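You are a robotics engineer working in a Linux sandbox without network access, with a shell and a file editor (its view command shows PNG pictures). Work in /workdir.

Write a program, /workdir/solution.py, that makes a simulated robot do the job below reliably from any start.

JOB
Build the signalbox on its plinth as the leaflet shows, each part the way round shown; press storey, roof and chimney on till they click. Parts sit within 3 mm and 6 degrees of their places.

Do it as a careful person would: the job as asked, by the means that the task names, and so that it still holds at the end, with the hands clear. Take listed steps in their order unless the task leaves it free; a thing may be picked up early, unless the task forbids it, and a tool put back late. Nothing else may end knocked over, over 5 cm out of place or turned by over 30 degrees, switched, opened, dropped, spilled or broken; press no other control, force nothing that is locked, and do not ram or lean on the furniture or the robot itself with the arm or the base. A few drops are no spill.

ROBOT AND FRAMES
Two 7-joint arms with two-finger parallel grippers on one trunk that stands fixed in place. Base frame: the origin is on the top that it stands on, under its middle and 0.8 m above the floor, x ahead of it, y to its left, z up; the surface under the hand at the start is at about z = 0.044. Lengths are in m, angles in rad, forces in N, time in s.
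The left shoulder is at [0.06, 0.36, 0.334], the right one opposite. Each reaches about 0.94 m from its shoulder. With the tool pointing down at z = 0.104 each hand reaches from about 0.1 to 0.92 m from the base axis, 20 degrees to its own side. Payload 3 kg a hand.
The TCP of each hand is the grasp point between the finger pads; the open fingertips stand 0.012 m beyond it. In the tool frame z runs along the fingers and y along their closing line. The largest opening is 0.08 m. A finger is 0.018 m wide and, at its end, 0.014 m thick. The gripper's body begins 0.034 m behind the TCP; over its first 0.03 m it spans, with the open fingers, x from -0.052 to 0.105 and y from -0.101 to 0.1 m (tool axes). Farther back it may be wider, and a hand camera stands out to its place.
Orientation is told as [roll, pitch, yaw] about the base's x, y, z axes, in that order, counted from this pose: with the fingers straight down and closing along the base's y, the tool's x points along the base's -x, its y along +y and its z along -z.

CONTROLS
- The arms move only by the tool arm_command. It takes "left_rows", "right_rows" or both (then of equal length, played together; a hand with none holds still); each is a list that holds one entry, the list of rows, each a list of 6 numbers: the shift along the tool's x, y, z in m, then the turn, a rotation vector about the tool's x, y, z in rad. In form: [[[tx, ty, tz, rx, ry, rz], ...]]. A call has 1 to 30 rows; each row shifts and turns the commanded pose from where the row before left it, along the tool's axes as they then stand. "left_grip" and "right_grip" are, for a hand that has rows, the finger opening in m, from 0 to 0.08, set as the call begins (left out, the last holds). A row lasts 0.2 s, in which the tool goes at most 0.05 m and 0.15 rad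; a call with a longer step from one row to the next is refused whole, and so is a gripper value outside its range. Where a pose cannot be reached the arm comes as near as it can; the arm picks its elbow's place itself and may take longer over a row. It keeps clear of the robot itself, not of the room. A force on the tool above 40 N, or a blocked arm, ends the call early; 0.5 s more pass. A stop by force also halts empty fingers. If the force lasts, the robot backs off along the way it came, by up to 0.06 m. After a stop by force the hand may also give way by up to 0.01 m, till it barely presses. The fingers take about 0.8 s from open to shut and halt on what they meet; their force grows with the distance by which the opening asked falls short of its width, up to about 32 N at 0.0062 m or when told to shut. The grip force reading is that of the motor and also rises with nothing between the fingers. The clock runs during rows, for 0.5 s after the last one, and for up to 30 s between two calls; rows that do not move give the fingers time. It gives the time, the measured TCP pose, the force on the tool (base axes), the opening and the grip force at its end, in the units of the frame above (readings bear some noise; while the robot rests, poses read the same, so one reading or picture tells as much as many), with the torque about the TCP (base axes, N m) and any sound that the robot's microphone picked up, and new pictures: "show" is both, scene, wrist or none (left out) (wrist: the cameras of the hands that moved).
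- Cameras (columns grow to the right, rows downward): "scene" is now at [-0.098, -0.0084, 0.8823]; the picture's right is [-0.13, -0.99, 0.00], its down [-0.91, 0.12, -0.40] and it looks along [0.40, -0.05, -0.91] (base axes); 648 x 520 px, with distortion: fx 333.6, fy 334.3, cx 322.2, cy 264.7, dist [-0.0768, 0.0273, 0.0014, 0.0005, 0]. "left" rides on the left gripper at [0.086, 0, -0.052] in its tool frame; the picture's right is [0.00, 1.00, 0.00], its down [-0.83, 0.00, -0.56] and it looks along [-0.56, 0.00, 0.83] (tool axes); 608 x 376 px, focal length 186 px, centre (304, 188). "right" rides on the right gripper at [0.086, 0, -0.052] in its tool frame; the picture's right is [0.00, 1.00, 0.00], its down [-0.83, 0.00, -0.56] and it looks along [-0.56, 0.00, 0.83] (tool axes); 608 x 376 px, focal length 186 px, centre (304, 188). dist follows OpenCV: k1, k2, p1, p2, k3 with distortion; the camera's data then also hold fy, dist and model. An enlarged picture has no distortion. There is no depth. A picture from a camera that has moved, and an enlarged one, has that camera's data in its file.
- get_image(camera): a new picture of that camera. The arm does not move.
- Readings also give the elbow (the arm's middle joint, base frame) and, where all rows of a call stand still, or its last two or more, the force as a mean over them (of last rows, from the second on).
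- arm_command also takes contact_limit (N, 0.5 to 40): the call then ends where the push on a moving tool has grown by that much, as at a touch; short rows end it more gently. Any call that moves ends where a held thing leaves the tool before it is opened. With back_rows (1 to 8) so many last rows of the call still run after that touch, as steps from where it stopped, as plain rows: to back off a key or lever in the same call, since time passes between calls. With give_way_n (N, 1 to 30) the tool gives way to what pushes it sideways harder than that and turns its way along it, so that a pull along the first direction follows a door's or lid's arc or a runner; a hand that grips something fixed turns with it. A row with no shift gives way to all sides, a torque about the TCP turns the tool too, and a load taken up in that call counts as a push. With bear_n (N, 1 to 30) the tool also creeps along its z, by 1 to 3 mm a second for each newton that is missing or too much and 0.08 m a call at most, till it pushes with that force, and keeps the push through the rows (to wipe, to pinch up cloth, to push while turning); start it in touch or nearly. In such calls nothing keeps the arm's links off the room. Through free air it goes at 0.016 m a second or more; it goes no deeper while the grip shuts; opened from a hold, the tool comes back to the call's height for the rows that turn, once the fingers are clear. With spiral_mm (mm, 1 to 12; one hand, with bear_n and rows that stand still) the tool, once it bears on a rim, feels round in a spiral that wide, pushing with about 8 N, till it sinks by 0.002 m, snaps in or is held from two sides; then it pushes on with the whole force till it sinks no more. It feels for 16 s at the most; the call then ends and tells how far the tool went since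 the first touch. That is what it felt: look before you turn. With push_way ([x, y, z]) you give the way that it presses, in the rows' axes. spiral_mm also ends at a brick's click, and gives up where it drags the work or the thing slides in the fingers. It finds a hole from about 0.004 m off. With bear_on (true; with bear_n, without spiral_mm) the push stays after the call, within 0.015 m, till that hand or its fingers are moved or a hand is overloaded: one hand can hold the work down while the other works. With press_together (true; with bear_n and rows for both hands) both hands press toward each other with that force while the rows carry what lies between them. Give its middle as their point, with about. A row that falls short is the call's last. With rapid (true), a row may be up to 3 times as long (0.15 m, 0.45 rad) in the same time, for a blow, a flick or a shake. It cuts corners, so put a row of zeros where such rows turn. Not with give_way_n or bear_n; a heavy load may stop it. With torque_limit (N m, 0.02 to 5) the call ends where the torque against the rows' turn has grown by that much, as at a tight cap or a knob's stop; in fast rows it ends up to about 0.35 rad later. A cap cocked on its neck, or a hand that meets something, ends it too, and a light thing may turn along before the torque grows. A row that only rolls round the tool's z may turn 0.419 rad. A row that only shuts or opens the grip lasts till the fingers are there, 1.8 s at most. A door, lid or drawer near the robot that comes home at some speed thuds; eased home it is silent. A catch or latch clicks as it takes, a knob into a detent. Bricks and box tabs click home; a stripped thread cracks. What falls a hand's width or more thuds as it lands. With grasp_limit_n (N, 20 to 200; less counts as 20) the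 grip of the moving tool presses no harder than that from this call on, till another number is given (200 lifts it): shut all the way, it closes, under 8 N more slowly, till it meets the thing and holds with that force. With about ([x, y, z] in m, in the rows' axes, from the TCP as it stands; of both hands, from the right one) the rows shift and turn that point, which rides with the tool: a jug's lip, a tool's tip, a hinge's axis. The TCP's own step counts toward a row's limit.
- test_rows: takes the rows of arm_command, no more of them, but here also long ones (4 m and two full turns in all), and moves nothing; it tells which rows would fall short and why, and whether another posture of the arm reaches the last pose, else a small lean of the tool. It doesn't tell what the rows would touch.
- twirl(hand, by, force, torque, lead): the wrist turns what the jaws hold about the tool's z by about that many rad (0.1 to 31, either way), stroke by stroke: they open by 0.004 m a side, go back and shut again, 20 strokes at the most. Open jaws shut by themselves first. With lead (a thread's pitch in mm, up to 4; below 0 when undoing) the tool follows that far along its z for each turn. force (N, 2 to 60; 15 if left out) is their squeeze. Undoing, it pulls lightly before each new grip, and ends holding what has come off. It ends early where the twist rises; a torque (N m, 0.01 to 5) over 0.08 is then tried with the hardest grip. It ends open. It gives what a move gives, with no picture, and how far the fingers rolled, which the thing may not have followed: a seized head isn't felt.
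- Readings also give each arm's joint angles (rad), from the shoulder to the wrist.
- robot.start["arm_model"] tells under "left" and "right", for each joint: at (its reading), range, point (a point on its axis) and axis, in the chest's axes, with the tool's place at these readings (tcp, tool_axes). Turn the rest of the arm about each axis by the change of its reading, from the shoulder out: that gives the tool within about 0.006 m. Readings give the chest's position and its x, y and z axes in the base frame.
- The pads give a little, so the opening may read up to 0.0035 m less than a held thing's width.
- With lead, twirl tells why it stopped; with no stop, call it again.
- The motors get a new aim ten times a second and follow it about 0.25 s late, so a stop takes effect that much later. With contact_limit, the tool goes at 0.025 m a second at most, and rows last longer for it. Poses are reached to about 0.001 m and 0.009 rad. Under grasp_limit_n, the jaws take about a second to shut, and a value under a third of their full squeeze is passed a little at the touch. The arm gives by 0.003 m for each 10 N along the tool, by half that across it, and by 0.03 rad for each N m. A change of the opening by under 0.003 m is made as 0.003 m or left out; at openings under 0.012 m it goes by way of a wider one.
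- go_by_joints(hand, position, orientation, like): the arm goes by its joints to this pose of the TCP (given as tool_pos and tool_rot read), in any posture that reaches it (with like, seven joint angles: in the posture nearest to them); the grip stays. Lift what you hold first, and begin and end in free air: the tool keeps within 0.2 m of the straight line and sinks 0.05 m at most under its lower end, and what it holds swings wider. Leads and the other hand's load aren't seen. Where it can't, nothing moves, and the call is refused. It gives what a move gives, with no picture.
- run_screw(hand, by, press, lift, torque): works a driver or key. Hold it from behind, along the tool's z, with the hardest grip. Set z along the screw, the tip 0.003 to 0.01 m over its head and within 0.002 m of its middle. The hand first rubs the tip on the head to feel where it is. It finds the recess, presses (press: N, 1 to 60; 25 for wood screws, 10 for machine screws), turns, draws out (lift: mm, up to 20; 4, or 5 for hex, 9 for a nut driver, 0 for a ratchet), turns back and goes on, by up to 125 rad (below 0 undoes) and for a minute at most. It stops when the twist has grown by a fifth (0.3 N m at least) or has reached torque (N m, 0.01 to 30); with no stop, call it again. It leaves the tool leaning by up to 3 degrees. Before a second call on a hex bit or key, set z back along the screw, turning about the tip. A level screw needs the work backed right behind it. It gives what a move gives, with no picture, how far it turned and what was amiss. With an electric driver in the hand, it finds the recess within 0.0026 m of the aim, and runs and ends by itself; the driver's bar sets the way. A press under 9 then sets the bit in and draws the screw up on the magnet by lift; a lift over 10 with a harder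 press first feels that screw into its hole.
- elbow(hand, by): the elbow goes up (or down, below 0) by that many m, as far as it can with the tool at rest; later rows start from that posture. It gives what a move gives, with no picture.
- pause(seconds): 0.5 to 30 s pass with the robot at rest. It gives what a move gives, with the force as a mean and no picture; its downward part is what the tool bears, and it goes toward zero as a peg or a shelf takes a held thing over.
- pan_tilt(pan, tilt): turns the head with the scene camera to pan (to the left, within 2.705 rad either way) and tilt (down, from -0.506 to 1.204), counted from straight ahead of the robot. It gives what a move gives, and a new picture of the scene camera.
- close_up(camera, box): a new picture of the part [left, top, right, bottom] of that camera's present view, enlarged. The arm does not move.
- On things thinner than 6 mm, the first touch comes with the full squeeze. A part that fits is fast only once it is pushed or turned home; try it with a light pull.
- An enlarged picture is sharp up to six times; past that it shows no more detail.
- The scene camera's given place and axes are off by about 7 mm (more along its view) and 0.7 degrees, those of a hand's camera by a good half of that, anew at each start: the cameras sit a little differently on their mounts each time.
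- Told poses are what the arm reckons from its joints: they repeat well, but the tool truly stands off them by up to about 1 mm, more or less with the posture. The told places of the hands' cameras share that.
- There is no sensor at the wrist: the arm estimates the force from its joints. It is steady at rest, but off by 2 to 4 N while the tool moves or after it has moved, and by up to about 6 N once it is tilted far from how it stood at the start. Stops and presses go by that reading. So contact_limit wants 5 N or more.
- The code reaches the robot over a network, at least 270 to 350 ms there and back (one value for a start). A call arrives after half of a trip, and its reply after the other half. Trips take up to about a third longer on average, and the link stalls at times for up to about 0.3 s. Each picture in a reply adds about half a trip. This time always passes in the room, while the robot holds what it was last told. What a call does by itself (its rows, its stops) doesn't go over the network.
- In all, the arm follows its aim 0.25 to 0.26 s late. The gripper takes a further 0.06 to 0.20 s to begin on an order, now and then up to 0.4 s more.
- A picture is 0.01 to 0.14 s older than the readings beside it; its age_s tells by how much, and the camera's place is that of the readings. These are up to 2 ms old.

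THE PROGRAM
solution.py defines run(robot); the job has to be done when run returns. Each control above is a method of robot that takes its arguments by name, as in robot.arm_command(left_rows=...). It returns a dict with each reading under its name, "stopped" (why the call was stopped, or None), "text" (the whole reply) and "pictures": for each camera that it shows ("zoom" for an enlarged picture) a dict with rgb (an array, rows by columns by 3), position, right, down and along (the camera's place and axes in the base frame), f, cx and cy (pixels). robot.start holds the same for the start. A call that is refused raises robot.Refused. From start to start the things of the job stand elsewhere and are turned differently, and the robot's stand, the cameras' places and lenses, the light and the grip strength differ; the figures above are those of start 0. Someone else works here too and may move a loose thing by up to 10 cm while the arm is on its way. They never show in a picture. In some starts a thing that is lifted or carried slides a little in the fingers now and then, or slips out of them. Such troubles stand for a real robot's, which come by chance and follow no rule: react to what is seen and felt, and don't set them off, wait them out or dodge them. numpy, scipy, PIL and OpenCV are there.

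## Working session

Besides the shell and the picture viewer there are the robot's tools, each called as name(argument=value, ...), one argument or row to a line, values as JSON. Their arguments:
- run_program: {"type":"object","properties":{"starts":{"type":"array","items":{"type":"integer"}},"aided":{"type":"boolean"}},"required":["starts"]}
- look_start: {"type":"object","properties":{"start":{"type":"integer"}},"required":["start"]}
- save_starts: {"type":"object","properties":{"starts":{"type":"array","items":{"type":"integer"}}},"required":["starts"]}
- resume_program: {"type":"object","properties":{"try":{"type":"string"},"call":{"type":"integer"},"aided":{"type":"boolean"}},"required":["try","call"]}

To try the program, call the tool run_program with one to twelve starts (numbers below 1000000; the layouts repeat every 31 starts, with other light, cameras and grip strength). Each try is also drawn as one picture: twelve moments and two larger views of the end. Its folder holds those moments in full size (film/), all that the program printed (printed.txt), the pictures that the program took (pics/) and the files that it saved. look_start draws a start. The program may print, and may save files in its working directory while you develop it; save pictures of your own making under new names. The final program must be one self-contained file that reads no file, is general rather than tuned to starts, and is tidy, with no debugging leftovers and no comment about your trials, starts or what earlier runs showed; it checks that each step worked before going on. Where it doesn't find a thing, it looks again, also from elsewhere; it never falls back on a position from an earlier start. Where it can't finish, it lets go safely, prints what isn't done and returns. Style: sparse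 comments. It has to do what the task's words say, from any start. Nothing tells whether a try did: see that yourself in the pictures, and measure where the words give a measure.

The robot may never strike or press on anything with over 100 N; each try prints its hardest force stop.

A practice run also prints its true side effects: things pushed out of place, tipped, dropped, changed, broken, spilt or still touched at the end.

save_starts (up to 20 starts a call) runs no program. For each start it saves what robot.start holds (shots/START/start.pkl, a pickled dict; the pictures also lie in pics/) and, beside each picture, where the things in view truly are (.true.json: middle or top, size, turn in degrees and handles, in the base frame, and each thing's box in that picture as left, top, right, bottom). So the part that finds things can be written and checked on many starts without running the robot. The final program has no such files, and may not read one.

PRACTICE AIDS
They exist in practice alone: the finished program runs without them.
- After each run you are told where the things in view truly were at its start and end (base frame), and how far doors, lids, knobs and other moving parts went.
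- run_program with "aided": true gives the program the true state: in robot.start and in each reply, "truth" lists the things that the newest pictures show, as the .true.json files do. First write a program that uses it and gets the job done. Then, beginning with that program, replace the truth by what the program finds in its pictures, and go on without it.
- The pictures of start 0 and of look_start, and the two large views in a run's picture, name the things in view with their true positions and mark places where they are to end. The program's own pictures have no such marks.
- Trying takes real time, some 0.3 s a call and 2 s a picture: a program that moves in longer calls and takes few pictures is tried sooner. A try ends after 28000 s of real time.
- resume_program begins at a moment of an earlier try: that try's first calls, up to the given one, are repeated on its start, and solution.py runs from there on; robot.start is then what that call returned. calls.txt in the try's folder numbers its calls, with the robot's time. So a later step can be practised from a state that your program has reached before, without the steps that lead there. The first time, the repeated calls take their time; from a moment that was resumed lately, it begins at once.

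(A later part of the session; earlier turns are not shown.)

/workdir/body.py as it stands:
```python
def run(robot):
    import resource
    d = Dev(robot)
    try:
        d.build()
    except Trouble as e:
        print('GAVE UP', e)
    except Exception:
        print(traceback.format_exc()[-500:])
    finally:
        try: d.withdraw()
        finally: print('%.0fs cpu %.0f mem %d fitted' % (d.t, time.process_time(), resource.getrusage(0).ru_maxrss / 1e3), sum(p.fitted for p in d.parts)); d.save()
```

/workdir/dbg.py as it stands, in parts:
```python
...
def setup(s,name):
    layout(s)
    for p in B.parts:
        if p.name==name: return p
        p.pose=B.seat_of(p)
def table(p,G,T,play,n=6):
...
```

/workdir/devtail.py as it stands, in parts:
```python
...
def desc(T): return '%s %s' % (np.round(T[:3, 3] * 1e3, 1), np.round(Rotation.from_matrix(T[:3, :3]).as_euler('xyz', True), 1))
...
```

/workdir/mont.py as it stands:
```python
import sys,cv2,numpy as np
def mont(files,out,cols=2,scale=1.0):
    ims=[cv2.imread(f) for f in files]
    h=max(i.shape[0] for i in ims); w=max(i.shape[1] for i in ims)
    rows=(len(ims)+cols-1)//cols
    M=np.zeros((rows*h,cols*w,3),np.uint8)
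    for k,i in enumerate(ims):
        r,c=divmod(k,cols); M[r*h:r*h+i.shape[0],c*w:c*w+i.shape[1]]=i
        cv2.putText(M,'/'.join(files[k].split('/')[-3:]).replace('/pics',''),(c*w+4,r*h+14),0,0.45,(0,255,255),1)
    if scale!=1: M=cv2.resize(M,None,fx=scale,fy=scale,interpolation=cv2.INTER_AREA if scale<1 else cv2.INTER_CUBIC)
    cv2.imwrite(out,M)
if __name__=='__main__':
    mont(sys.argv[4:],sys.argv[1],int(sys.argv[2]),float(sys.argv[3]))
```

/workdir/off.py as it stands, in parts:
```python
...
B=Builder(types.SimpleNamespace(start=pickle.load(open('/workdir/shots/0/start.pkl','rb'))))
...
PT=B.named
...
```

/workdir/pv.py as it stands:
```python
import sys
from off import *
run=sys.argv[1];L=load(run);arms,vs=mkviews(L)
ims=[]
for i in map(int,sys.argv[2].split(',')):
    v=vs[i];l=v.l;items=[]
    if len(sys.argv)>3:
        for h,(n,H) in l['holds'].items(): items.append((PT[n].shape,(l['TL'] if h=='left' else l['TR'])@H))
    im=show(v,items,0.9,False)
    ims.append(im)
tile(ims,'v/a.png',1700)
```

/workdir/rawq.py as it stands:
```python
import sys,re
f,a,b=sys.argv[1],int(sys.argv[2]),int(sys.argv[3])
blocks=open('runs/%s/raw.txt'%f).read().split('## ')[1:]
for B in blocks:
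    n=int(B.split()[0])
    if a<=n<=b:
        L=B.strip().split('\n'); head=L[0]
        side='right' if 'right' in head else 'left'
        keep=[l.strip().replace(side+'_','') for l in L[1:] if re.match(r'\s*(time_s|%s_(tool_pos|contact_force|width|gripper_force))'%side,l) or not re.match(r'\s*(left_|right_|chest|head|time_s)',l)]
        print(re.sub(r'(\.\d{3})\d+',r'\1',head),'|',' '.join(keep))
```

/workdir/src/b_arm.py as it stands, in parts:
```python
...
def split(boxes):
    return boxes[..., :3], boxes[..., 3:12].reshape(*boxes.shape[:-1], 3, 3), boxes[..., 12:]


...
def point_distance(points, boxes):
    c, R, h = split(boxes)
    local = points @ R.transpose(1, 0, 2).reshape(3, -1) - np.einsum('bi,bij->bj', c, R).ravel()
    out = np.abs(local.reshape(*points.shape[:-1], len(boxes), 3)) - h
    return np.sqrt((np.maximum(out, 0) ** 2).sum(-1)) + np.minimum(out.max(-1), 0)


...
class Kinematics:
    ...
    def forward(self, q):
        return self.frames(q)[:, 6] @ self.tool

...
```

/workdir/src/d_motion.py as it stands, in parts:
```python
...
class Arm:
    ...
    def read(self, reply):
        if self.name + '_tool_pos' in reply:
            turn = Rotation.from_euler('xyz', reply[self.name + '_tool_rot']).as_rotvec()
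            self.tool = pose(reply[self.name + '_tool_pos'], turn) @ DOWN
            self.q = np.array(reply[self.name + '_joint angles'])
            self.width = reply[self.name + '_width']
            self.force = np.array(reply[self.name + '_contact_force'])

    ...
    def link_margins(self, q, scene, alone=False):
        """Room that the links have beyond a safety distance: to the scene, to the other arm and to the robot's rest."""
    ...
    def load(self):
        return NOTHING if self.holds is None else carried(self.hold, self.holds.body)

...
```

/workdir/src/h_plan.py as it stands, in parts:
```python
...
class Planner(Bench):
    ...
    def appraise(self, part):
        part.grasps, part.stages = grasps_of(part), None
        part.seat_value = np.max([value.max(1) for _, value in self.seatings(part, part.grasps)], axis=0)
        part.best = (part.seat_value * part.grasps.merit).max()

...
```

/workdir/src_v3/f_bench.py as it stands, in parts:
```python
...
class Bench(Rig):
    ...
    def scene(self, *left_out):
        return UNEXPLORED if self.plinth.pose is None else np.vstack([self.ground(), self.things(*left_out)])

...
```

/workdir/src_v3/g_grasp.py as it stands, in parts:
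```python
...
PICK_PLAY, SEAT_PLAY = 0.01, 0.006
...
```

```bash
cd /workdir; cat t4.py mkresume.py dbg.py; python3 rawq.py 023_start110 417 429 | cut -c1-200
```

```text
from off import *
notes=[];B.note=lambda *w: notes.append(w)
def timed(arm,goal,scene):
    try: P=arm.route(arm.way_out(arm.q,scene),arm.way_out(goal,scene),scene);L=arm.mileage(P);o=('(%.1fm)'%L if arm.holds and L>0.8 else '')+('F' if abs(goal[4])>1.9 else '')
    except NoWay: o='**NOWAY'
    arm.q=goal;arm.tool=arm.kin.forward(goal)[0]
    return o
def home(a): a.holds=None;a.q=PARKED;a.tool=a.kin.forward(PARKED)[0]
def trial(p):
    o=p.name[:5];t0=time.process_time()
    for rep in range(4):
        try:
            arm,p.pose,q,ap,op,g,w=B.choose_grasp(p);o+=' %s%.2g%s'%(arm.name[0].upper(),notes[-1][2],'k%d'%notes[-1][4] if notes[-1][4] else '');arm.width=op
            o+=timed(arm,q,B.scene())
            arm.q=arm.kin.follow(raised(p.pose@ap,B.overhead(p,p.pose))[None],[q],10)[0][0];arm.width=w;arm.holds,arm.hold=p,inv(g)
            t=B.destination(arm,p,g,w)
            if t.kind=='meeting':
                o+='>m'+timed(arm,t.posture,B.scene(p));p.pose=t.pose;k=t.taker;k.arm.width=k.opening;o+='+'+timed(k.arm,k.posture,B.scene())+'@%.2f'%apply(t.pose,p.shape.centre)[2]
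                home(arm);arm=k.arm;arm.q=arm.kin.follow((t.pose@k.grasp)[None],[k.posture],10)[0][0];arm.holds,arm.hold,arm.width=p,inv(k.grasp),k.width
                t=B.destination(arm,p,k.grasp,k.width)
            if not t.kind: o+='**NOSET';break
            o+='>'+t.kind[:2]+timed(arm,t.posture,B.scene(p))
        except Trouble as e: o+=' **NOGRASP';break
        finally:
            for a in B.arms: home(a)
        p.pose=t.pose
        if t.kind=='seat': break
    return o+' [%.0fs]'%(time.process_time()-t0)
if __name__=='__main__':
  for s in eval(sys.argv[1]):
    layout(s);out=[]
    for p in B.parts:
        if len(sys.argv)<3 or any(k in p.name for k in sys.argv[2:]): out.append(trial(p))
        p.pose=B.seat_of(p)
    print(s,'|'.join(out),flush=True)
# usage: mkresume.py run call 'python body using d, P (named parts)'
import sys,pickle,base64,zlib
run,n=sys.argv[1],int(sys.argv[2])
L=[l for l in pickle.load(open('runs/%s/log.pkl'%run,'rb')) if l['n']<=n];l=L[-1]
cams={x['cam']:(x['mount'],x['white']) for x in L}
st=dict(poses=l['poses'],cams=cams,racks=l['racks'],holds=l['holds'],truth=l['truth'],model=pickle.load(open('shots/0/start.pkl','rb'))['arm_model'])
open('body.py','w').write('''def run(robot):
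    import base64, zlib
    st = pickle.loads(zlib.decompress(base64.b64decode(%r)))
    robot.start.setdefault('arm_model', st['model'])
    d = Dev(robot); P = d.named; d.racks = st['racks']; d.truth = st['truth']; d.n = %d
    for n, (T, f) in st['poses'].items(): P[n].pose, P[n].fitted = T, f
    for a in d.arms: a.mount_error, a.white = st['cams'][a.name]
    d.sightings = []
    try:
%s
    except Trouble as e:
        print('GAVE UP', e)
    except Exception:
        print(traceback.format_exc()[-500:])
    finally:
        print('%%.0fs cpu %%.0f fitted' %% (d.t, time.process_time()), sum(p.fitted for p in d.parts)); d.save()
'''%(base64.b64encode(zlib.compress(pickle.dumps(st))),n,'\n'.join('        '+x for x in sys.argv[3].split('\n'))))
from off import *
def setup(s,name):
    layout(s)
    for p in B.parts:
        if p.name==name: return p
        p.pose=B.seat_of(p)
def table(p,G,T,play,n=6):
    rows=[]
    for c,Tc in enumerate(p.copies(T)[:4]):
        tools=Tc@G.tool;ok=tools[:,2,2]<0.1;room=np.full(len(ok),-1.)
        room[ok]=hand_room(tools[ok],opened(G.width[ok],play),B.scene(p));v=np.minimum(room/.003,1)*G.merit+np.minimum(room,0)*100
        lead={G.family[k]:k for k in np.argsort(v)};ks=sorted(lead.values(),key=lambda k:-v[k])[:n]
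        ms=[a.reach(tools[ks],B.scene(p),True)[1] for a in B.arms]
        for i,k in enumerate(ks): rows.append((v[k],'  c%d tcp %s z %s x %s w %.0f merit %.2f room %.1f L %.2f R %.2f'%(c,np.round(G.tool[k][:3,3]*1e3),np.round(tools[k][:3,2],2),np.round(tools[k][:3,0],1),G.width[k]*1e3,G.merit[k],room[k]*1e3,ms[0][i],ms[1][i])))
    for r in sorted(rows)[::-1][:n]: print(r[1])
def topview(s,name,out):
    p=setup(s,name);im=np.full((560,1000,3),255,np.uint8)
    for boxes,col in ((B.ground()[1:],(200,200,200)),(B.things(p),(0,0,0)),(ROBOT_BOXES,(255,0,0)),(p.boxes(),(0,0,255))):
        for c,R,h in zip(*split(boxes)):
            P=c+np.array(list(itertools.product((-1,1),repeat=3)))*h@R.T
            cv2.polylines(im,[cv2.convexHull(np.c_[500-P[:,1]*1e3,560-P[:,0]*1e3].astype(np.int32))],True,col)
    cv2.putText(im,'%d %s'%(s,name),(5,20),0,0.7,(0,0,255));return cv2.resize(im,None,fx=.7,fy=.7,interpolation=cv2.INTER_AREA)
418 arm_command {'right_rows': 1, 'right_grip': 0.038}  | time_s: 903.3 tool_pos: [0.1753, -0.5343, 0.0841] contact_force: [1.7, 2.4, 0.7] width: 0.0385 gripper_force: 0.1 right joints allow a turn ab
419 go_by_joints {'hand': 'right', 'position': [0.321, -0.578, 0.088]}  | time_s: 907.6 tool_pos: [0.3218, -0.5775, 0.0889] contact_force: [0.1, 1.9, 0.0] width: 0.0385 gripper_force: 0.1
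420 go_by_joints {'hand': 'right', 'position': [0.336, -0.569, 0.108]}  | time_s: 909.5 tool_pos: [0.3372, -0.5692, 0.1084] contact_force: [1.2, -1.1, 0.5] width: 0.0385 gripper_force: 0.0
421 go_by_joints {'hand': 'right', 'position': [0.329, -0.558, 0.118]}  | time_s: 911.0 tool_pos: [0.3293, -0.5584, 0.1182] contact_force: [-1.7, 2.3, -0.6] width: 0.0385 gripper_force: 0.0
422 go_by_joints {'hand': 'right', 'position': [0.313, -0.543, 0.127]}  | time_s: 912.5 tool_pos: [0.3136, -0.5428, 0.128] contact_force: [0.5, -0.7, -0.4] width: 0.0385 gripper_force: 0.0
423 go_by_joints {'hand': 'right', 'position': [0.291, -0.470, 0.080]}  | time_s: 914.7 tool_pos: [0.2906, -0.4706, 0.08] contact_force: [0.1, 0.9, -0.9] width: 0.0385 gripper_force: 0.1
424 go_by_joints {'hand': 'right', 'position': [0.258, -0.391, 0.057]}  | time_s: 916.4 tool_pos: [0.2581, -0.3917, 0.0574] contact_force: [-0.9, 0.1, 2.0] width: 0.0385 gripper_force: 0.0
426 arm_command {'right_rows': 7, 'contact_limit': 9}  | time_s: 919.2 tool_pos: [0.2578, -0.391, 0.0322] contact_force: [-1.0, -0.5, 2.5] width: 0.0385 gripper_force: 0.0 right joints allow a turn ab
427 arm_command {'right_rows': 1, 'right_grip': 0.0}  | time_s: 920.6 tool_pos: [0.2578, -0.3912, 0.0313] contact_force: [-1.7, -0.2, 2.7] width: 0.0147 gripper_force: 44.0 right joints allow a turn a
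428 arm_command {'right_rows': 3}  | time_s: 922.1 tool_pos: [0.258, -0.3912, 0.0433] contact_force: [-0.5, -0.7, -1.0] width: 0.0147 gripper_force: 44.2 right joints allow a turn about the tool's z o
429 arm_command {'right_rows': 1}  | time_s: 923.2 tool_pos: [0.2578, -0.391, 0.0523] contact_force: [-1.4, 2.1, -0.3] width: 0.0147 gripper_force: 44.2 right joints allow a turn about the tool's z of
```

```bash
cd /workdir; python3 pv.py 023_start110 109,110,111,112 ; cp v/a.png v/b.png; python3 - <<'E'
import cv2,numpy as np
a=cv2.imread('/workdir/v/b.png');f=cv2.imread('/workdir/runs/023_start110/film.png');print(a.shape,f.shape)
import glob;print(sorted(glob.glob('/workdir/runs/023_start110/film/*')))
E
```

```text
(676, 1641, 3) (1000, 1280, 3)
['/workdir/runs/023_start110/film/00_0s.png', '/workdir/runs/023_start110/film/01_41s.png', '/workdir/runs/023_start110/film/02_71s.png', '/workdir/runs/023_start110/film/03_124s.png', '/workdir/runs/023_start110/film/04_190s.png', '/workdir/runs/023_start110/film/05_238s.png', '/workdir/runs/023_start110/film/06_341s.png', '/workdir/runs/023_start110/film/07_424s.png', '/workdir/runs/023_start110/film/08_583s.png', '/workdir/runs/023_start110/film/09_805s.png', '/workdir/runs/023_start110/film/10_903s.png', '/workdir/runs/023_start110/film/11_1045s.png']
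```

View /workdir/v/a.png

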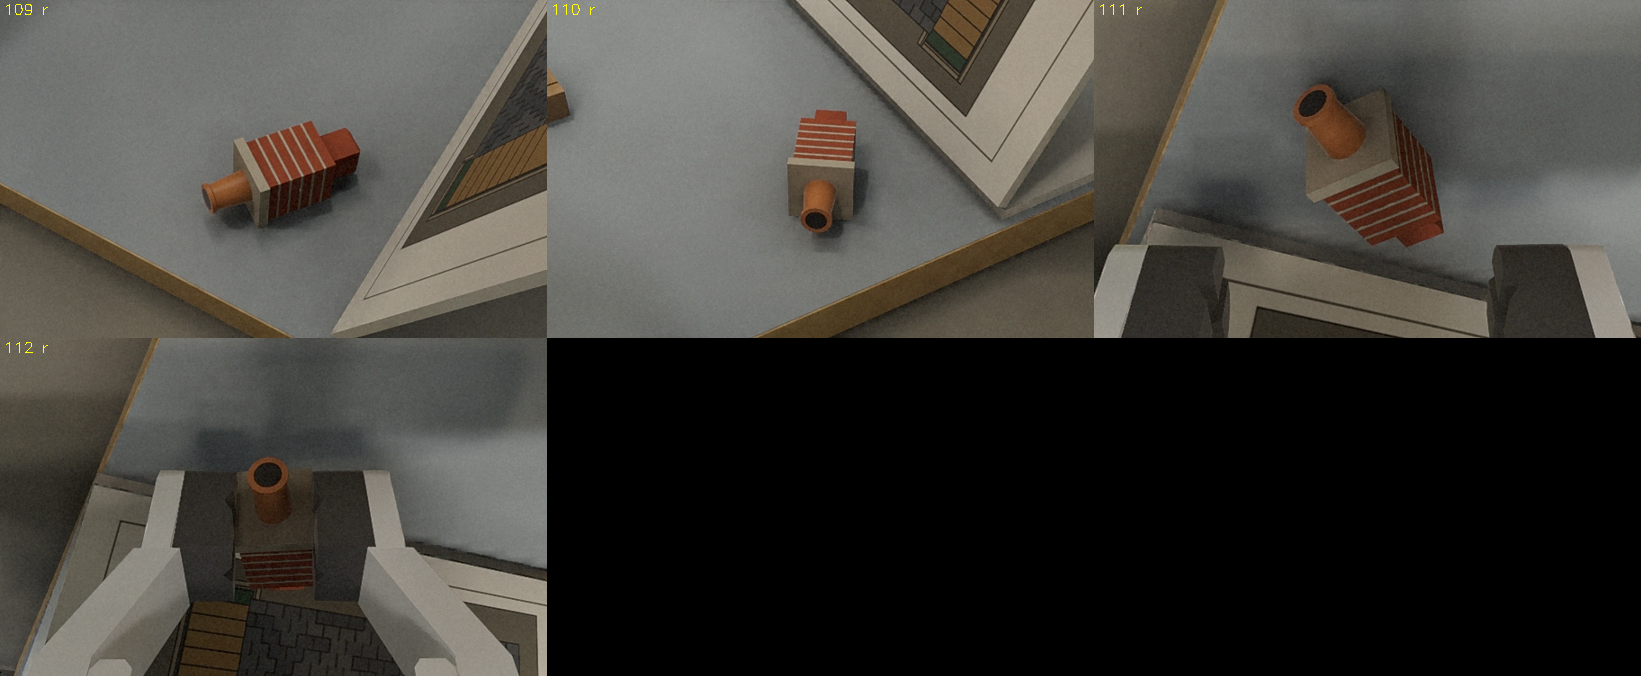

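```bash
cd /workdir; python3 mont.py v/a.png 2 0.9 runs/023_start110/film/10_903s.png runs/023_start110/film/11_1045s.png; cat > t10.py <<'E'
from dbg import *
p=setup(17,'chimney');print(desc(p.pose))
B.appraise(p)
table(p,p.grasps,p.pose,PICK_PLAY,14)
import pickle
M=pickle.load(open('runs/023_start110/moves.pkl','rb'))
for m in M[-14:]: print(m[0],np.round(m[1],2),np.round(m[2],2),m[-1])
E
python3 t10.py
```

```text
[ 273.7 -370.    21. ] [  0. -87.  54.]
  c0 tcp [10.  0. 25.] z [ 0.27  0.37 -0.89] x [0.5 0.7 0.5] w 15 merit 0.91 room 3.2 L -1.00 R -0.16
  c0 tcp [10.  0. 25.] z [ 0.27  0.37 -0.89] x [-0.5 -0.7 -0.5] w 15 merit 0.91 room 3.2 L -1.00 R -0.16
  c2 tcp [-10.   0.  25.] z [ 0.27  0.37 -0.89] x [0.5 0.7 0.5] w 15 merit 0.91 room 3.2 L -1.00 R -0.16
  c2 tcp [-10.   0.  25.] z [ 0.27  0.37 -0.89] x [-0.5 -0.7 -0.5] w 15 merit 0.91 room 3.2 L -1.00 R -0.16
  c0 tcp [14.  0. 29.] z [ 0.12  0.17 -0.98] x [0.6 0.8 0.2] w 15 merit 0.41 room 2.9 L -1.00 R -0.08
  c0 tcp [14.  0. 29.] z [ 0.12  0.17 -0.98] x [-0.6 -0.8 -0.2] w 15 merit 0.41 room 2.9 L -1.00 R -0.09
  c2 tcp [-14.   0.  29.] z [ 0.12  0.17 -0.98] x [0.6 0.8 0.2] w 15 merit 0.41 room 2.9 L -1.00 R -0.08
  c2 tcp [-14.   0.  29.] z [ 0.12  0.17 -0.98] x [-0.6 -0.8 -0.2] w 15 merit 0.41 room 2.9 L -1.00 R -0.09
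  c1 tcp [  7. -12.  20.] z [ 0.38 -0.33 -0.86] x [-0.7  0.5 -0.5] w 40 merit 0.11 room -0.7 L -0.74 R -0.25
  c0 tcp [ 9.  9. 20.] z [ 0.38 -0.33 -0.86] x [-0.7  0.5 -0.5] w 40 merit 0.15 room -0.7 L -0.72 R -0.23
  c3 tcp [-9.  9. 20.] z [ 0.38 -0.33 -0.86] x [-0.7  0.5 -0.5] w 40 merit 0.15 room -0.7 L -0.72 R -0.23
  c2 tcp [-9. -9. 20.] z [ 0.38 -0.33 -0.86] x [-0.7  0.5 -0.5] w 40 merit 0.15 room -0.7 L -0.72 R -0.23
  c0 tcp [17.  0. 27.] z [ 0.03  0.04 -1.  ] x [0.6 0.8 0.1] w 15 merit 0.28 room -4.5 L -1.02 R -0.00
  c0 tcp [17.  0. 27.] z [ 0.03  0.04 -1.  ] x [-0.6 -0.8 -0.1] w 15 merit 0.28 room -4.5 L -2.60 R -0.00
left [ 1.95  0.6  -1.67  2.47  0.25  1.6   1.31] [ 1.7   0.41 -1.44  2.37  0.2   1.65  1.16] False
left [ 1.7   0.39 -1.44  2.37  0.19  1.65  1.17] [ 1.2   0.08 -0.97  2.17  0.13  1.77  0.83] False
left [ 1.14  0.07 -0.92  2.17  0.13  1.76  0.84] [ 0.49 -0.39  0.    1.82  0.1   1.96  0.29] False
left [ 0.51 -0.39 -0.01  1.82  0.1   1.96  0.3 ] [ 0.   -0.75  0.    1.6   0.    2.    0.  ] False
right [ 0.23  0.45  0.37  1.54  0.49  1.54 -2.13] [ 0.01 -0.06  0.29  1.78  0.57  1.92 -2.26] False
right [ 0.01 -0.06  0.29  1.78  0.56  1.92 -2.26] [-0.52 -0.14 -0.19  2.19  0.28  2.    0.34] False
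right [-0.56 -0.14 -0.16  2.19  0.29  2.    0.34] [-0.53  0.28 -0.16  2.37  0.33  1.44  0.14] False
right [-0.54  0.28 -0.15  2.37  0.33  1.44  0.14] [-1.09  0.36 -0.36  2.66  0.68  1.41 -0.01] False
right [-1.06  0.36 -0.38  2.66  0.68  1.41 -0.01] [-0.92  0.08 -0.03  2.8   1.42  0.8  -1.29] False
right [-0.87  0.08 -0.08  2.8   1.43  0.8  -1.3 ] [-0.84 -0.06  0.14  2.86  1.79  0.49 -1.93] False
right [-0.74 -0.06  0.04  2.86  1.8   0.48 -1.94] [-0.8  -0.13  0.23  2.9   1.98  0.34 -2.25] False
right [-0.8  -0.13  0.22  2.9   1.98  0.34 -2.26] [-0.77 -0.19  0.32  2.93  2.16  0.18 -2.57] False
right [-0.77 -0.2   0.32  2.93  2.16  0.18 -2.57] [-0.8  -0.01  0.61  2.91  2.24  0.02 -2.63] False
right [-0.67  0.    0.48  2.91  2.27  0.02 -2.67] [-0.82  0.18  0.91  2.9   2.32 -0.14 -2.68] False
```

View /workdir/v/a.png

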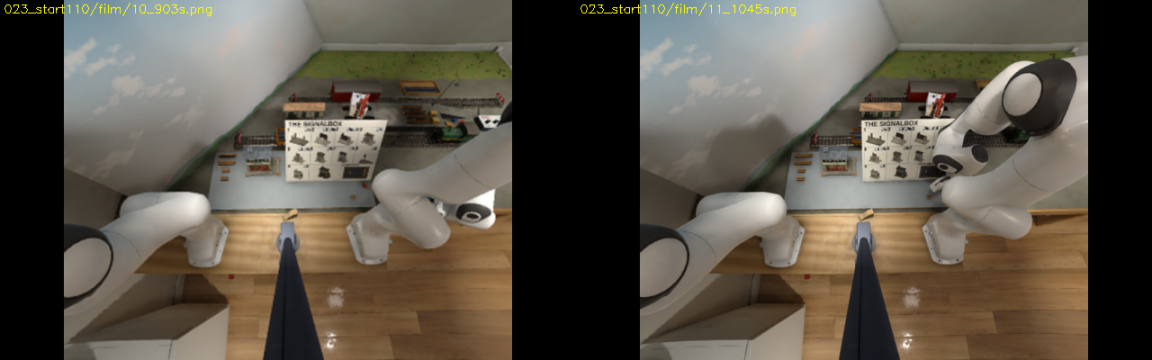

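```bash
cd /workdir; cat > t11.py <<'E'
from dev import *
import glob
for r in sorted(glob.glob('runs/02[03]_*')):
    try: L=load(os.path.basename(r))
    except Exception: continue
    last={};out=[]
    for l in L:
        for n,t in l['truth'].items():
            c=np.array(t['centre'])
            if n in last and np.linalg.norm(c-last[n][0])>0.004 and not n.startswith(('x',)):
                cur=l['tag'];prev=last[n][2]
                key=n.split()[-1]
                if not any(w in cur or w in prev for w in (key,key[:5])) and np.linalg.norm(c[:2]-[.42,.08])>0.11: out.append('%s %s->%s t%.0f-%.0f (%s)'%(n,np.round(last[n][0][:2],3),np.round(c[:2],3),last[n][1],l['t'],cur))
            last[n]=(c,l['t'],l['tag'])
    print(r,out)
E
python3 t11.py; cat runs/02[03]*/notes.txt | grep " gauge " | awk '{print int($5*20)/20}' | sort -n | uniq -c | tr '\n' ';'; grep -H " gauge 0.[0-5]" runs/02[03]*/notes.txt | grep -v start103 | cut -c1-150
```

```text
runs/020_start36 []
runs/020_start39 []
runs/020_start41 []
runs/020_start45 []
runs/020_start51 []
runs/020_start61 []
runs/023_start100 []
runs/023_start103 ['glazed storey [0.239 0.163]->[0.248 0.23 ] t330-346 (door wall)', 'glazed storey [0.247 0.234]->[0.242 0.23 ] t995-1011 (lever frame)', 'glazed storey [0.242 0.23 ]->[0.245 0.225] t1016-1040 (lever frame)']
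runs/023_start108 []
runs/023_start110 []
runs/023_start112 ['glazed storey [0.3   0.151]->[0.308 0.079] t260-267 (window wall)']
runs/023_start96 []
      2 0.35;      5 0.4;      7 0.45;      3 0.5;      1 0.55;      1 0.6;      4 0.65;      8 0.7;     20 0.75;     38 0.8;     70 0.85;    132 0.9;    148 0.95;     10 1;
```

```bash
cd /workdir; python3 - <<'E'
import re
for r,a,b in (('023_start112',256,270),('023_start103',327,348)):
    for blk in open(f'runs/{r}/raw.txt').read().split('## ')[1:]:
        t=float(re.search(r'time_s: ([\d.]+)',blk).group(1))
        if a<t<b: print(r[-3:],blk.split('\n')[0][:75],t,re.findall(r'(?:left|right)_(?:tool_pos|contact_force): (\[.*?\])',blk))
E
grep -n "storey" runs/023_start112/notes.txt | cut -c1-160 | head
```

```text
112 123 go_by_joints {'hand': 'left', 'position': [0.3833842128766983, 0.157845 259.7 ['[0.3839, 0.1576, 0.1773]', '[1.9, -0.5, -0.8]', '[0.283, -0.3598, 0.7635]', '[-0.8, 0.8, -0.6]']
112 125 arm_command {'left_rows': 1, 'left_grip': 0.014}  264.1 ['[0.3839, 0.1576, 0.1773]', '[2.0, -0.4, -0.8]', '[0.283, -0.3598, 0.7635]', '[-0.8, 0.8, -0.7]']
112 126 go_by_joints {'hand': 'left', 'position': [0.45173020787832907, 0.26089 266.6 ['[0.4519, 0.261, 0.099]', '[0.3, -0.5, -1.4]', '[0.283, -0.3598, 0.7635]', '[-0.7, 0.7, -0.9]']
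103 152 arm_command {'left_rows': 7}  329.5 ['[0.3534, 0.1307, 0.1106]', '[-0.7, -0.6, 0.1]', '[0.5853, -0.0031, 0.275]', '[1.0, -0.2, 1.4]']
103 155 go_by_joints {'hand': 'right', 'position': [0.28293502347481736, -0.359 335.1 ['[0.3534, 0.1304, 0.1106]', '[-0.7, -0.7, 0.4]', '[0.2827, -0.3599, 0.7642]', '[1.4, 0.4, 1.5]']
103 156 go_by_joints {'hand': 'left', 'position': [0.3577420838106931, 0.135032 337.3 ['[0.3577, 0.1348, 0.1484]', '[-1.1, 0.9, -0.9]', '[0.2828, -0.3599, 0.7642]', '[0.9, 0.5, 1.9]']
103 157 go_by_joints {'hand': 'left', 'position': [0.3529639206081467, 0.130450 338.8 ['[0.3526, 0.1301, 0.2014]', '[-0.1, 0.3, -1.2]', '[0.2827, -0.3599, 0.7642]', '[1.3, 0.1, 2.1]']
103 158 go_by_joints {'hand': 'left', 'position': [0.24518902496690215, 0.19302 341.8 ['[0.2458, 0.1928, 0.1088]', '[0.1, 0.7, -3.2]', '[0.2828, -0.3599, 0.7642]', '[1.4, 0.2, 2.1]']
103 159 go_by_joints {'hand': 'left', 'position': [0.30530859839405844, 0.18755 344.7 ['[0.3061, 0.1878, 0.218]', '[-0.7, -0.8, -1.2]', '[0.2828, -0.3599, 0.7642]', '[2.1, -0.3, 2.3]']
103 160 go_by_joints {'hand': 'left', 'position': [0.3053085983940584, 0.187551 345.9 ['[0.3059, 0.1877, 0.1782]', '[0.3, -1.1, 1.7]', '[0.2828, -0.36, 0.7642]', '[1.7, -0.3, 2.1]']
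8:[52 104s p21] survey storey [300.  152.1  13.8] [  -1.     1.  -137.7] off truth [-0.1  0.3 -0.3] [0.34 0.3  0.13]
147:[301 595s p84] ===== storey
148:[308 610s p86] examine storey 0.1 [0.23 0.21] [-0.   -0.03]
149:[314 626s p89] search storey [[0.31 0.08 0.04]
151:[318 636s p91] examine storey 0.74 [0.89 0.84] [0.28 0.33]
152:[318 636s p91] found storey [307.7  79.5  14.3] [   0.   -0. -140.] off truth [-0.4  0.4  0.3] [0.91 0.89]
```

```bash
cd /workdir; cat > t12.py <<'E'
from off import *
import re
def state(run,n):
    L=load(run);l=[x for x in L if x['n']<=n][-1]
    for k,(T,f) in l['poses'].items(): PT[k].pose,PT[k].fitted=T,f
    B.racks=l['racks']
    blk=[b for b in open(f'runs/{run}/raw.txt').read().split('## ')[1:] if int(b.split()[0])==n][0]
    for a in B.arms:
        a.q=np.array(eval(re.search(a.name+r'_joint angles: (\[.*?\])',blk).group(1)));a.tool=a.kin.forward(a.q)[0];a.width=float(re.search(a.name+r'_width: ([\d.]+)',blk).group(1))
    return l,blk
if __name__=='__main__':
    l,blk=state('023_start110',426);a=B.right;print(a.q,a.link_margins(a.q,B.scene()))
    balls=a.kin.balls(a.q)[0];D=point_distance(balls,B.scene())-a.kin.ball_size[:,None]
    for i in range(4,len(balls)): print(i,np.round(balls[i],3),D[i].argmin(),round(D[i].min(),3))
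    print({k:v for k,v in l['truth'].items() if 'leaf' in k or 'digg' in k or 'exc' in k})
    for run,n in (('023_start108',349),('023_start108',350),('023_start103',300),('023_start103',302),('023_start103',305),('023_start103',330)):
        try: l,blk=state(run,n)
        except IndexError: continue
        print(run,n,blk.split('\n')[0][:50],B.left.link_margins(B.left.q,B.scene()))
        bl,br=B.left.kin.balls(B.left.q)[0],B.right.kin.balls(B.right.q)[0];s=B.left.kin.ball_size
        D=np.linalg.norm(bl[:,None]-br,axis=2)-s[:,None]-s;print('   ',np.unravel_index(D.argmin(),D.shape),D.min())
E
python3 t12.py; sed -n 160,172p runs/023_start108/notes.txt | cut -c1-170
```

```text
[-0.115  0.229  0.22   2.878  2.335 -0.012 -2.658] [[0.018 0.435 0.014]]
4 [ 0.121 -0.367  0.596] 21 0.254
5 [ 0.206 -0.305  0.626] 21 0.288
6 [ 0.217 -0.414  0.621] 21 0.285
7 [ 0.295 -0.349  0.583] 5 0.256
8 [ 0.297 -0.346  0.523] 5 0.199
9 [ 0.299 -0.342  0.453] 5 0.136
10 [ 0.27  -0.314  0.384] 5 0.108
11 [ 0.249 -0.291  0.314] 21 0.084
12 [ 0.252 -0.288  0.244] 21 0.069
13 [ 0.307 -0.331  0.244] 5 0.026
14 [ 0.253 -0.399  0.222] 21 0.078
15 [ 0.251 -0.402  0.282] 21 0.076
16 [ 0.279 -0.366  0.243] 5 0.054
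17 [ 0.254 -0.397  0.167] 2 0.044
18 [ 0.256 -0.394  0.102] 2 0.015
19 [ 0.227 -0.33   0.109] 13 0.038
20 [ 0.285 -0.458  0.105] 2 0.012
21 [ 0.174 -0.431  0.094] 20 0.016
22 [ 0.241 -0.355  0.042] 1 -0.002
23 [ 0.274 -0.428  0.039] 2 -0.006
{'leaflet': {'name': 'leaflet', 'centre': [0.39, -0.207, 0.147], 'size': [0.42, 0.193, 0.265], 'yaw': -90.0, 'tilt': 0, 'foot_top_z': [0.014, 0.279]}}
023_start108 349 349 arm_command {'left_rows': 5}  [[0.083 0.006 0.145]]
    (np.int64(19), np.int64(9)) 0.04800388796803866
023_start108 350 350 go_by_joints {'hand': 'left', 'position': [0.1 [[0.083 0.006 0.145]]
    (np.int64(19), np.int64(9)) 0.04827917974376604
023_start103 300 300 arm_command {'left_rows': 5}  [[0.019 0.014 0.13 ]]
    (np.int64(23), np.int64(13)) 0.05640435270484442
023_start103 302 302 arm_command {'left_rows': 5}  [[0.035 0.034 0.119]]
    (np.int64(22), np.int64(19)) 0.06594956911264081
023_start103 305 305 arm_command {'left_rows': 5}  [[0.067 0.027 0.194]]
    (np.int64(19), np.int64(13)) 0.06875447096422668
023_start103 330 330 arm_command {'left_rows': 5}  [[0.061 0.017 0.108]]
    (np.int64(22), np.int64(13)) 0.0585260531598965
[330 708s p94] found storey [166.2 105.    8.8] [-3.3 -7.  24.1] off truth [-0.5 -0.9  0.5] [0.95 0.95]
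[332 712s p95] door 1 1.0 -1.0
[332 712s p95] grasp right 0.93 way 0 merit 0.98 onward 0.99 seat [-0.9  0.  36.5] [  0.   6. 180.]
[332 712s p95] grasp right 0.82 way 0 merit 0.97 onward 0.95 seat [-2.8  0.  38.5] [  0.  15. 180.]
[339 726s p96] before grasp 0.84 1359 [ 0.83  0.62 -0.14  0.08  0.03  0.08]
[341 731s p96] gripped 57.7 58.0 [-1.8  1.  -0.6]
[343 733s p96] deliver seat 0.5 [ 0.  0. 64.] [ 0.  0. -0.]
[349 748s p96] stop None ['left hand out of reach, approached as far as the arm can: row 2 (row 2: the arm would meet the other arm; short by 0.011 m and 0.07 rad)']
[350 752s p96] stop ed (left hand): the arm was blocked (arm near the other arm) 
[350 752s p96] TROUBLE stopped (left hand): the arm was blocked (arm near the other arm); the commanded pose is now the measured one
[351 752s p97] gauge 0.85 1353 [ 0.56  0.35  0.35  0.13  0.25 -0.11] [0.81 0.66 0.66 0.66]
[351 752s p97] deliver stage 0.46 [-120.1 -160.   -10. ] [ 0.  0. -0.]
[355 760s p98] gauge 0.83 1371 [-0.36  0.25  0.32 -0.09 -0.05  0.02] [0.82 0.67 0.67 0.67]
```

```bash
cd /workdir; cp -r src src_v4; sed -n '/^class Shape/,/def piece_at/p' src/a_geom.py; sed -n '/^def likeness/,$p' src/c_vision.py
```

```text
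class Shape:
    """A union of coloured convex pieces (given in mm), with sample points on its edges and faces."""

    def __init__(self, pieces, spacing=3.0):
        random = np.random.default_rng(0)
        planes, edges, triangles = [], [], []
        for corners, _ in pieces:
            hull = ConvexHull(corners)
            faces = hull.equations
            triangles.append(np.concatenate([corners[hull.simplices] * MM, faces[:, None, :3]], 1))
            faces = faces[[i for i, f in enumerate(faces) if not (np.abs(faces[:i] - f).max(1) < 1e-6).any()]]
            planes.append(faces * (1, 1, 1, MM))
            on = np.abs(corners @ faces[:, :3].T + faces[:, 3]) < 1e-6
            for i, j in zip(*np.nonzero(np.triu(on.astype(int) @ on.T == 2, 1))):
                run = corners[j] - corners[i]
                n = int(np.linalg.norm(run) / spacing + random.random())
                edges += [np.r_[(corners[i] + run * (k + 0.5) / n) * MM, unit(run), faces[on[i] & on[j], :3].ravel()]
                          for k in range(n)]
        self.planes = np.vstack(planes)
        self.first = np.cumsum([0] + [len(p) for p in planes[:-1]])
        self.colours = np.array([colour for _, colour in pieces])
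        self.corners = np.vstack([v for v, _ in pieces]) * MM
        self.corners = self.corners[ConvexHull(self.corners).vertices]
        self.centre = (self.corners.min(0) + self.corners.max(0)) / 2
        self.radius = np.linalg.norm(self.corners - self.centre, axis=1).max()
        edges = random.permutation(np.array(edges))
        self.points, self.runs, self.normal_a, self.normal_b = np.split(edges[self._are_real(edges)], 4, axis=1)
        self.smooth = (self.normal_a * self.normal_b).sum(1) > 0.85
        self._scatter_spots(np.vstack(triangles), random)
        eyes = self.centre + max(0.25, 2 * self.radius) * OUTLOOKS
        self.edge_shows = np.array([self.edges_seen(eye, 400) for eye in eyes])
        self.spot_shows = np.array([self.unhidden(eye, self.spots) for eye in eyes])

    def _scatter_spots(self, triangles, random):
        a, b, c, normals = triangles.transpose(1, 0, 2)
        area = np.linalg.norm(np.cross(b - a, c - a), axis=1)
        k = random.choice(len(area), 4000, p=area / area.sum())
        spots = np.einsum('nk,nkj->nj', random.dirichlet((1, 1, 1), len(k)), triangles[k, :3])
        colour = self.colours[self.piece_at(spots - 0.01 * MM * normals[k])]
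        bare = (self.piece_at(spots + 0.05 * MM * normals[k]) < 0) & (colour < PLAIN)
        order = np.argsort(random.random(bare.sum()) * np.sqrt(np.bincount(colour[bare])[colour[bare]]))[:200]
        self.spots, self.spot_colours = spots[bare][order], colour[bare][order]

    def piece_at(self, p):
def likeness(shape, poses, views, tolerance, count):
    """How well each pose of the shape agrees with the pictures' edges and colours, from about 0 to 1."""
    edges, spots = shape.points[:min(count, 400)], shape.spots[:count // 2]
    n = len(edges)
    samples = np.c_[np.vstack([edges, spots]), np.ones(n + len(spots))].T.astype(np.float32)
    runs = shape.runs[:n].T.astype(np.float32)
    total, seen = np.zeros((2, len(poses), 2))
    centres = poses[:, :3, :3] @ shape.centre + poses[:, :3, 3]
    for view in views:
        uv, depth = view.project(centres)
        slack = (shape.radius * view.f / np.maximum(depth, 0.05))[:, None]
        near = np.flatnonzero((depth > 0.03) & (uv > -slack / 2).all(1) & (uv < view.size + slack / 2).all(1))
        if not len(near):
            continue
        level = int(np.clip(np.round(np.log2(tolerance * view.f / np.median(depth[near]) / 2.2)), 0, 3))
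        maps, scale = view.evidence(level), 0.5 ** level
        for batch in np.array_split(near, 1 + len(near) * count // 60000):
            M = (inv(view.camera) @ poses[batch])[:, :3].astype(np.float32)
            outlook = ((-(M[:, None, :, 3] @ M[:, :, :3])[:, 0] - shape.centre) @ OUTLOOKS.T).argmax(1)
            x, y, z = (M.transpose(1, 0, 2).reshape(-1, 4) @ samples).reshape(3, len(batch), -1)
            dx, dy, dz = (M[:, :, :3].transpose(1, 0, 2).reshape(-1, 3) @ runs).reshape(3, len(batch), -1)
            x, y = x / z, y / z
            u, v = (np.clip(w * np.float32(view.f) + np.float32(m + 0.5), 0, s - 1)
                    for w, m, s in zip((x, y), view.middle, view.size))
            shown = np.hstack([shape.edge_shows[outlook, :n], shape.spot_shows[outlook, :len(spots)]])
            shown &= (u > 0) & (v > 0) & (u < view.size[0] - 1) & (v < view.size[1] - 1)
            shown &= z < view.screen[v.astype(np.int32) >> 2, u.astype(np.int32) >> 2]
            kind = np.empty(u.shape, np.int32)
            kind[:, :n] = (np.arctan2(dy - y[:, :n] * dz, dx - x[:, :n] * dz) * np.float32(8 / np.pi) + 8.5).astype(np.int32) & 7
            kind[:, n:] = 8 + shape.spot_colours[:len(spots)]
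            value = maps[kind, (v * scale).astype(np.int32), (u * scale).astype(np.int32)] * shown
            total[batch] += np.c_[value[:, :n].sum(1), value[:, n:].sum(1)]
            seen[batch] += np.c_[shown[:, :n].sum(1), shown[:, n:].sum(1)]
    return total / 127 / (seen + (0.4 * n, 0.4 * len(spots) + 0.1)) @ (1.0, 0.4)


def jostle(shape, poses, spread, copies, random):
    """Copies of the poses, shifted and turned about the shape's middle at random; the first stays as it is."""
    steps = random.normal(size=(len(poses), copies, 6)) * spread * random.uniform(0.3, 1.3, (len(poses), copies, 1))
    steps *= random.random(steps.shape) < 0.6
    steps[:, 0] = 0
    out = np.repeat(poses[:, None], copies, axis=1)
    centres = out[..., :3, :3] @ shape.centre + out[..., :3, 3]
    out[..., :3, :3] = Rotation.from_rotvec(steps[..., 3:].reshape(-1, 3)).as_matrix().reshape(-1, copies, 3, 3) @ out[..., :3, :3]
    out[..., :3, 3] = centres + steps[..., :3] - out[..., :3, :3] @ shape.centre
    return out


def distinct(shape, poses, scores, count, apart):
    """Which poses are the best, leaving out any that lies close to a better one."""
    order = np.argsort(-scores)[:60 * count]
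    marks = poses[order, :3] @ np.c_[shape.centre + 0.6 * shape.radius * np.eye(3), np.ones(3)].T
    kept = []
    while len(order) and len(kept) < count:
        kept.append(order[0])
        far = np.linalg.norm(marks - marks[0], axis=1).max(1) > apart
        order, marks = order[far], marks[far]
    return kept


def climb(shape, poses, views, tolerances, random, count=120, copies=40, unlikely=lambda poses: 0):
    """Improve each pose by random steps at ever finer tolerance; the best come first."""
    for tolerance in tolerances:
        spread = tolerance * np.repeat([0.8, 1.5 / shape.radius], 3)
        trials = jostle(shape, poses, spread, copies, random)
        flat = trials.reshape(-1, 4, 4)
        scores = (likeness(shape, flat, views, tolerance, count) - unlikely(flat)).reshape(len(poses), copies)
        poses, scores = trials[np.arange(len(poses)), scores.argmax(1)], scores.max(1)
    order = np.argsort(-scores)
    return poses[order], scores[order]


def edge_offsets(view, points, runs, span):
    """Edges of the picture across each model edge: their offsets in pixels, their weights, and the way across."""
    uv = view.project(points)[0]
    along = unit(view.project(points + 1e-4 * runs)[0] - uv)
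    across = np.c_[-along[:, 1], along[:, 0]]
    steps = np.arange(-span - 2, span + 3.0)
    grid = (uv[:, None, None] + steps[:, None, None] * across[:, None, None]
            + np.linspace(-3, 3, 5)[:, None] * along[:, None, None]).reshape(len(uv), -1, 2).astype(np.float32)
    profile = cv2.remap(view.tone(), grid[..., 0], grid[..., 1], cv2.INTER_LINEAR, borderMode=cv2.BORDER_REPLICATE)
    profile = profile.reshape(len(uv), len(steps), 5, 3).mean(2)
    slope = np.linalg.norm(profile[:, 2:] - profile[:, :-2], axis=2)
    a, b, c = slope[:, :-2], slope[:, 1:-1], slope[:, 2:]
    offsets = steps[2:-2] + np.clip(0.5 * (a - c) / np.minimum(a - 2 * b + c, -1e-9), -0.5, 0.5)
    weights = ((b >= a) & (b > c)) * np.clip((b - 0.012) / 0.04, 0, 1) * b / (slope.max(1, keepdims=True) + 1e-6)
    return offsets, weights, across


def within(millimetres, degrees):
    """The firmness (inverse covariance) of a pose that is known that well."""
    return np.diag(np.r_[np.ones(3) * millimetres * MM, np.ones(3) * degrees * DEG] ** -2.0)


Fit = collections.namedtuple('Fit', 'pose firmness share seen')


def fit(shape, T, views, spans=(1.5, 1.0, 0.6, 0.5), prior=None):
    """Pull the shape's edges onto the pictures' edges. The prior is a pose and its firmness."""
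    home, hold = prior or (T, within(30, 30))
    firmness, share, seen = hold, 0.0, 0
    for span in spans:
        rows = []
        for view in views:
            eye = view.camera[:3, 3]
            points = apply(T, shape.points)
            shown = view.shows(points) & shape.edges_seen(apply(inv(T), eye))
            if shown.sum() < 4:
                continue
            points = points[shown]
            local = apply(inv(view.camera), points)
            pixels = max(2.0, span * MM * view.f / np.median(local[:, 2]))
            offsets, weights, across = edge_offsets(view, points, shape.runs[shown] @ T[:3, :3].T, int(1.5 * pixels))
            pull = np.c_[across, -(across * local[:, :2]).sum(1) / local[:, 2]] * view.f / local[:, 2:] @ view.camera[:3, :3].T
            rows.append((np.c_[pull, np.cross(points - T[:3, 3], pull)], offsets, weights, pixels / 2.5))
        if not rows:
            break
        step, strayed = np.zeros(6), offset(home, T)
        for width in (1.5, 1.2, 1, 1):
            firmness, push, matched = hold.copy(), -hold @ strayed, []
            for J, offsets, weights, sigma in rows:
                belief = weights * np.exp(-0.5 * ((offsets - (J @ step)[:, None]) / (width * sigma)) ** 2)
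                matched.append(belief.sum(1) / (belief.sum(1) + 0.25))
                aim = (belief * offsets).sum(1) / (belief.sum(1) + 1e-9)
                weighted = J.T * matched[-1] / (2 * sigma) ** 2
                firmness, push = firmness + weighted @ J, push + weighted @ aim
            step = np.linalg.solve(firmness, push)
        T, matched = nudge(T, step), np.concatenate(matched)
        share, seen = (matched > 0.45).mean(), len(matched)
    return Fit(T, firmness, share, seen)


def resting(shape, turn):
    """The shape turned so, with its middle over the origin and its lowest point on it."""
    middle = apply(turn, shape.centre)
    return shift(-middle[0], -middle[1], -apply(turn, shape.corners)[:, 2].min()) @ turn


def is_steady(shape, turn):
    """Whether the shape stands safely on a level top when it is turned so."""
    corners = apply(resting(shape, turn), shape.corners)
    foot = corners[corners[:, 2] < 0.0012, :2]
    return len(foot) > 2 and np.ptp(foot, axis=0).min() > 0.25 * corners[:, 2].max() and (foot.min(0) < 0.002).all() and (foot.max(0) > -0.002).all()


def sweep(part, rests, places, views, scene, random, count=6):
    """The likeliest poses of a part that rests at one of the places in the scene, with their scores."""
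    def unlikely(poses):
        clear = separation(carried(poses, part.body), scene, 0.015)
        return 15 * np.maximum(np.abs(clear) - 0.003, 0) if len(scene) else 0

    shape = part.shape
    middles = places[:, :3, 3] + (0, 0, 0.015)
    total, seen = np.zeros((2, len(places)))
    for view in views:
        uv, depth = view.project(middles)
        shown = view.shows(middles)
        if shown.any():
            sigma = 0.2 * shape.radius * view.f / np.median(depth[shown])
            u, v = (uv[shown] / 2).astype(int).T
            hue, busy = (blur(np.maximum(view.evidence(1)[8 + k], 0) / np.float32(127), sigma)[v, u] for k in (part.colour, BUSY))
            total[shown] += np.sqrt((hue + 0.02) * busy)
            seen[shown] += 1
    stances = np.array([rot_z(yaw) @ resting(shape, rest) for rest in rests
                        for yaw in np.arange(0, 2 * np.pi / (part.turns if rest[2, 2] == 1 else 1), 0.009 / shape.radius)])
    places = places[np.argsort(-total / (seen + 0.5))[:min(1000, 300000 // len(stances))]]
    poses = (places[:, None] @ stances).reshape(-1, 4, 4)
    coarse = min(0.005, 0.12 * shape.radius)
    poses = poses[np.argsort(-likeness(shape, poses, views, coarse, 40))[:4000]]
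    scores = likeness(shape, poses, views, coarse, 160) - unlikely(poses)
    for kept, tolerances, samples in ((50, [coarse] * 6, 100), (2 * count, [coarse] * 4 + [coarse / 2] * 6, 200)):
        poses = poses[distinct(shape, poses, scores, kept, 0.3 * shape.radius)]
        poses, scores = climb(shape, poses, views, tolerances, random, samples, 30, unlikely)
    best = distinct(shape, poses, scores, count, 0.3 * shape.radius)
    return poses[best], scores[best]


class Sighting:
    """A part's pose as each of several pictures shows it alone."""

    def __init__(self, part, T, views, tolerances, random):
        self.pose, self.home, self.hold, self.rows = T, T, within(100, 100), []
        wobble = inv(within(0.4, 0.08))
        if part.turns > 4:
            wobble[3:, 3:] += np.outer(T[:3, 2], T[:3, 2])
        shares, scores = [], []
        for view in views:
            found = fit(part.shape, climb(part.shape, np.array([T] * 3), [view], tolerances, random, 200, 30)[0][0], [view])
            seen = min(part.copies(found.pose), key=lambda copy: gap(copy, T)[1])
            self.rows.append((view.arm, view.told, inv(view.camera) @ seen, inv(inv(found.firmness) + wobble) * found.share ** 2))
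            shares.append(found.share)
            scores.append(likeness(part.shape, seen[None], [view], 0.8 * MM, 400)[0])
        self.shares, self.scores = np.array(shares), np.array(scores)
        self.trust = np.ones(len(views))

    def merit(self):
        return (self.scores + 0.5 * self.shares).mean()


def reconcile(sightings, arms):
    """Find how the cameras sit on their mounts, and the sighted poses, so that all pictures agree."""
    slots = np.eye(6 * (len(arms) + len(sightings))).reshape(len(arms) + len(sightings), 6, -1)
    for leeway in (3000, 300, 60, 20, 20, 20):
        rows = [(J, -offset(np.eye(4), arm.mount_error), within(5, 0.5)) for arm, J in zip(arms, slots)]
        for sighting, J in zip(sightings, slots[len(arms):]):
            rows.append((J, offset(sighting.pose, sighting.home), sighting.hold))
            for k, (arm, told, local, W) in enumerate(sighting.rows):
                camera = told @ arm.mount_error
                R, error = camera[:3, :3], offset(sighting.pose, camera @ local)
                mount = np.block([[R, R @ np.cross(local[:3, 3], np.eye(3))], [np.zeros((3, 3)), R]])
                sighting.trust[k] = 1 / (1 + error @ W @ error / leeway)
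                rows.append((J - mount @ slots[arms.index(arm)], error, sighting.trust[k] * W))
        steps = np.linalg.solve(sum(J.T @ W @ J for J, _, W in rows), sum(J.T @ W @ e for J, e, W in rows)).reshape(-1, 6)
        for arm, step in zip(arms, steps):
            arm.mount_error = arm.mount_error @ pose(step[:3], step[3:])
        for sighting, step in zip(sightings, steps[len(arms):]):
            sighting.pose = nudge(sighting.pose, step)
```

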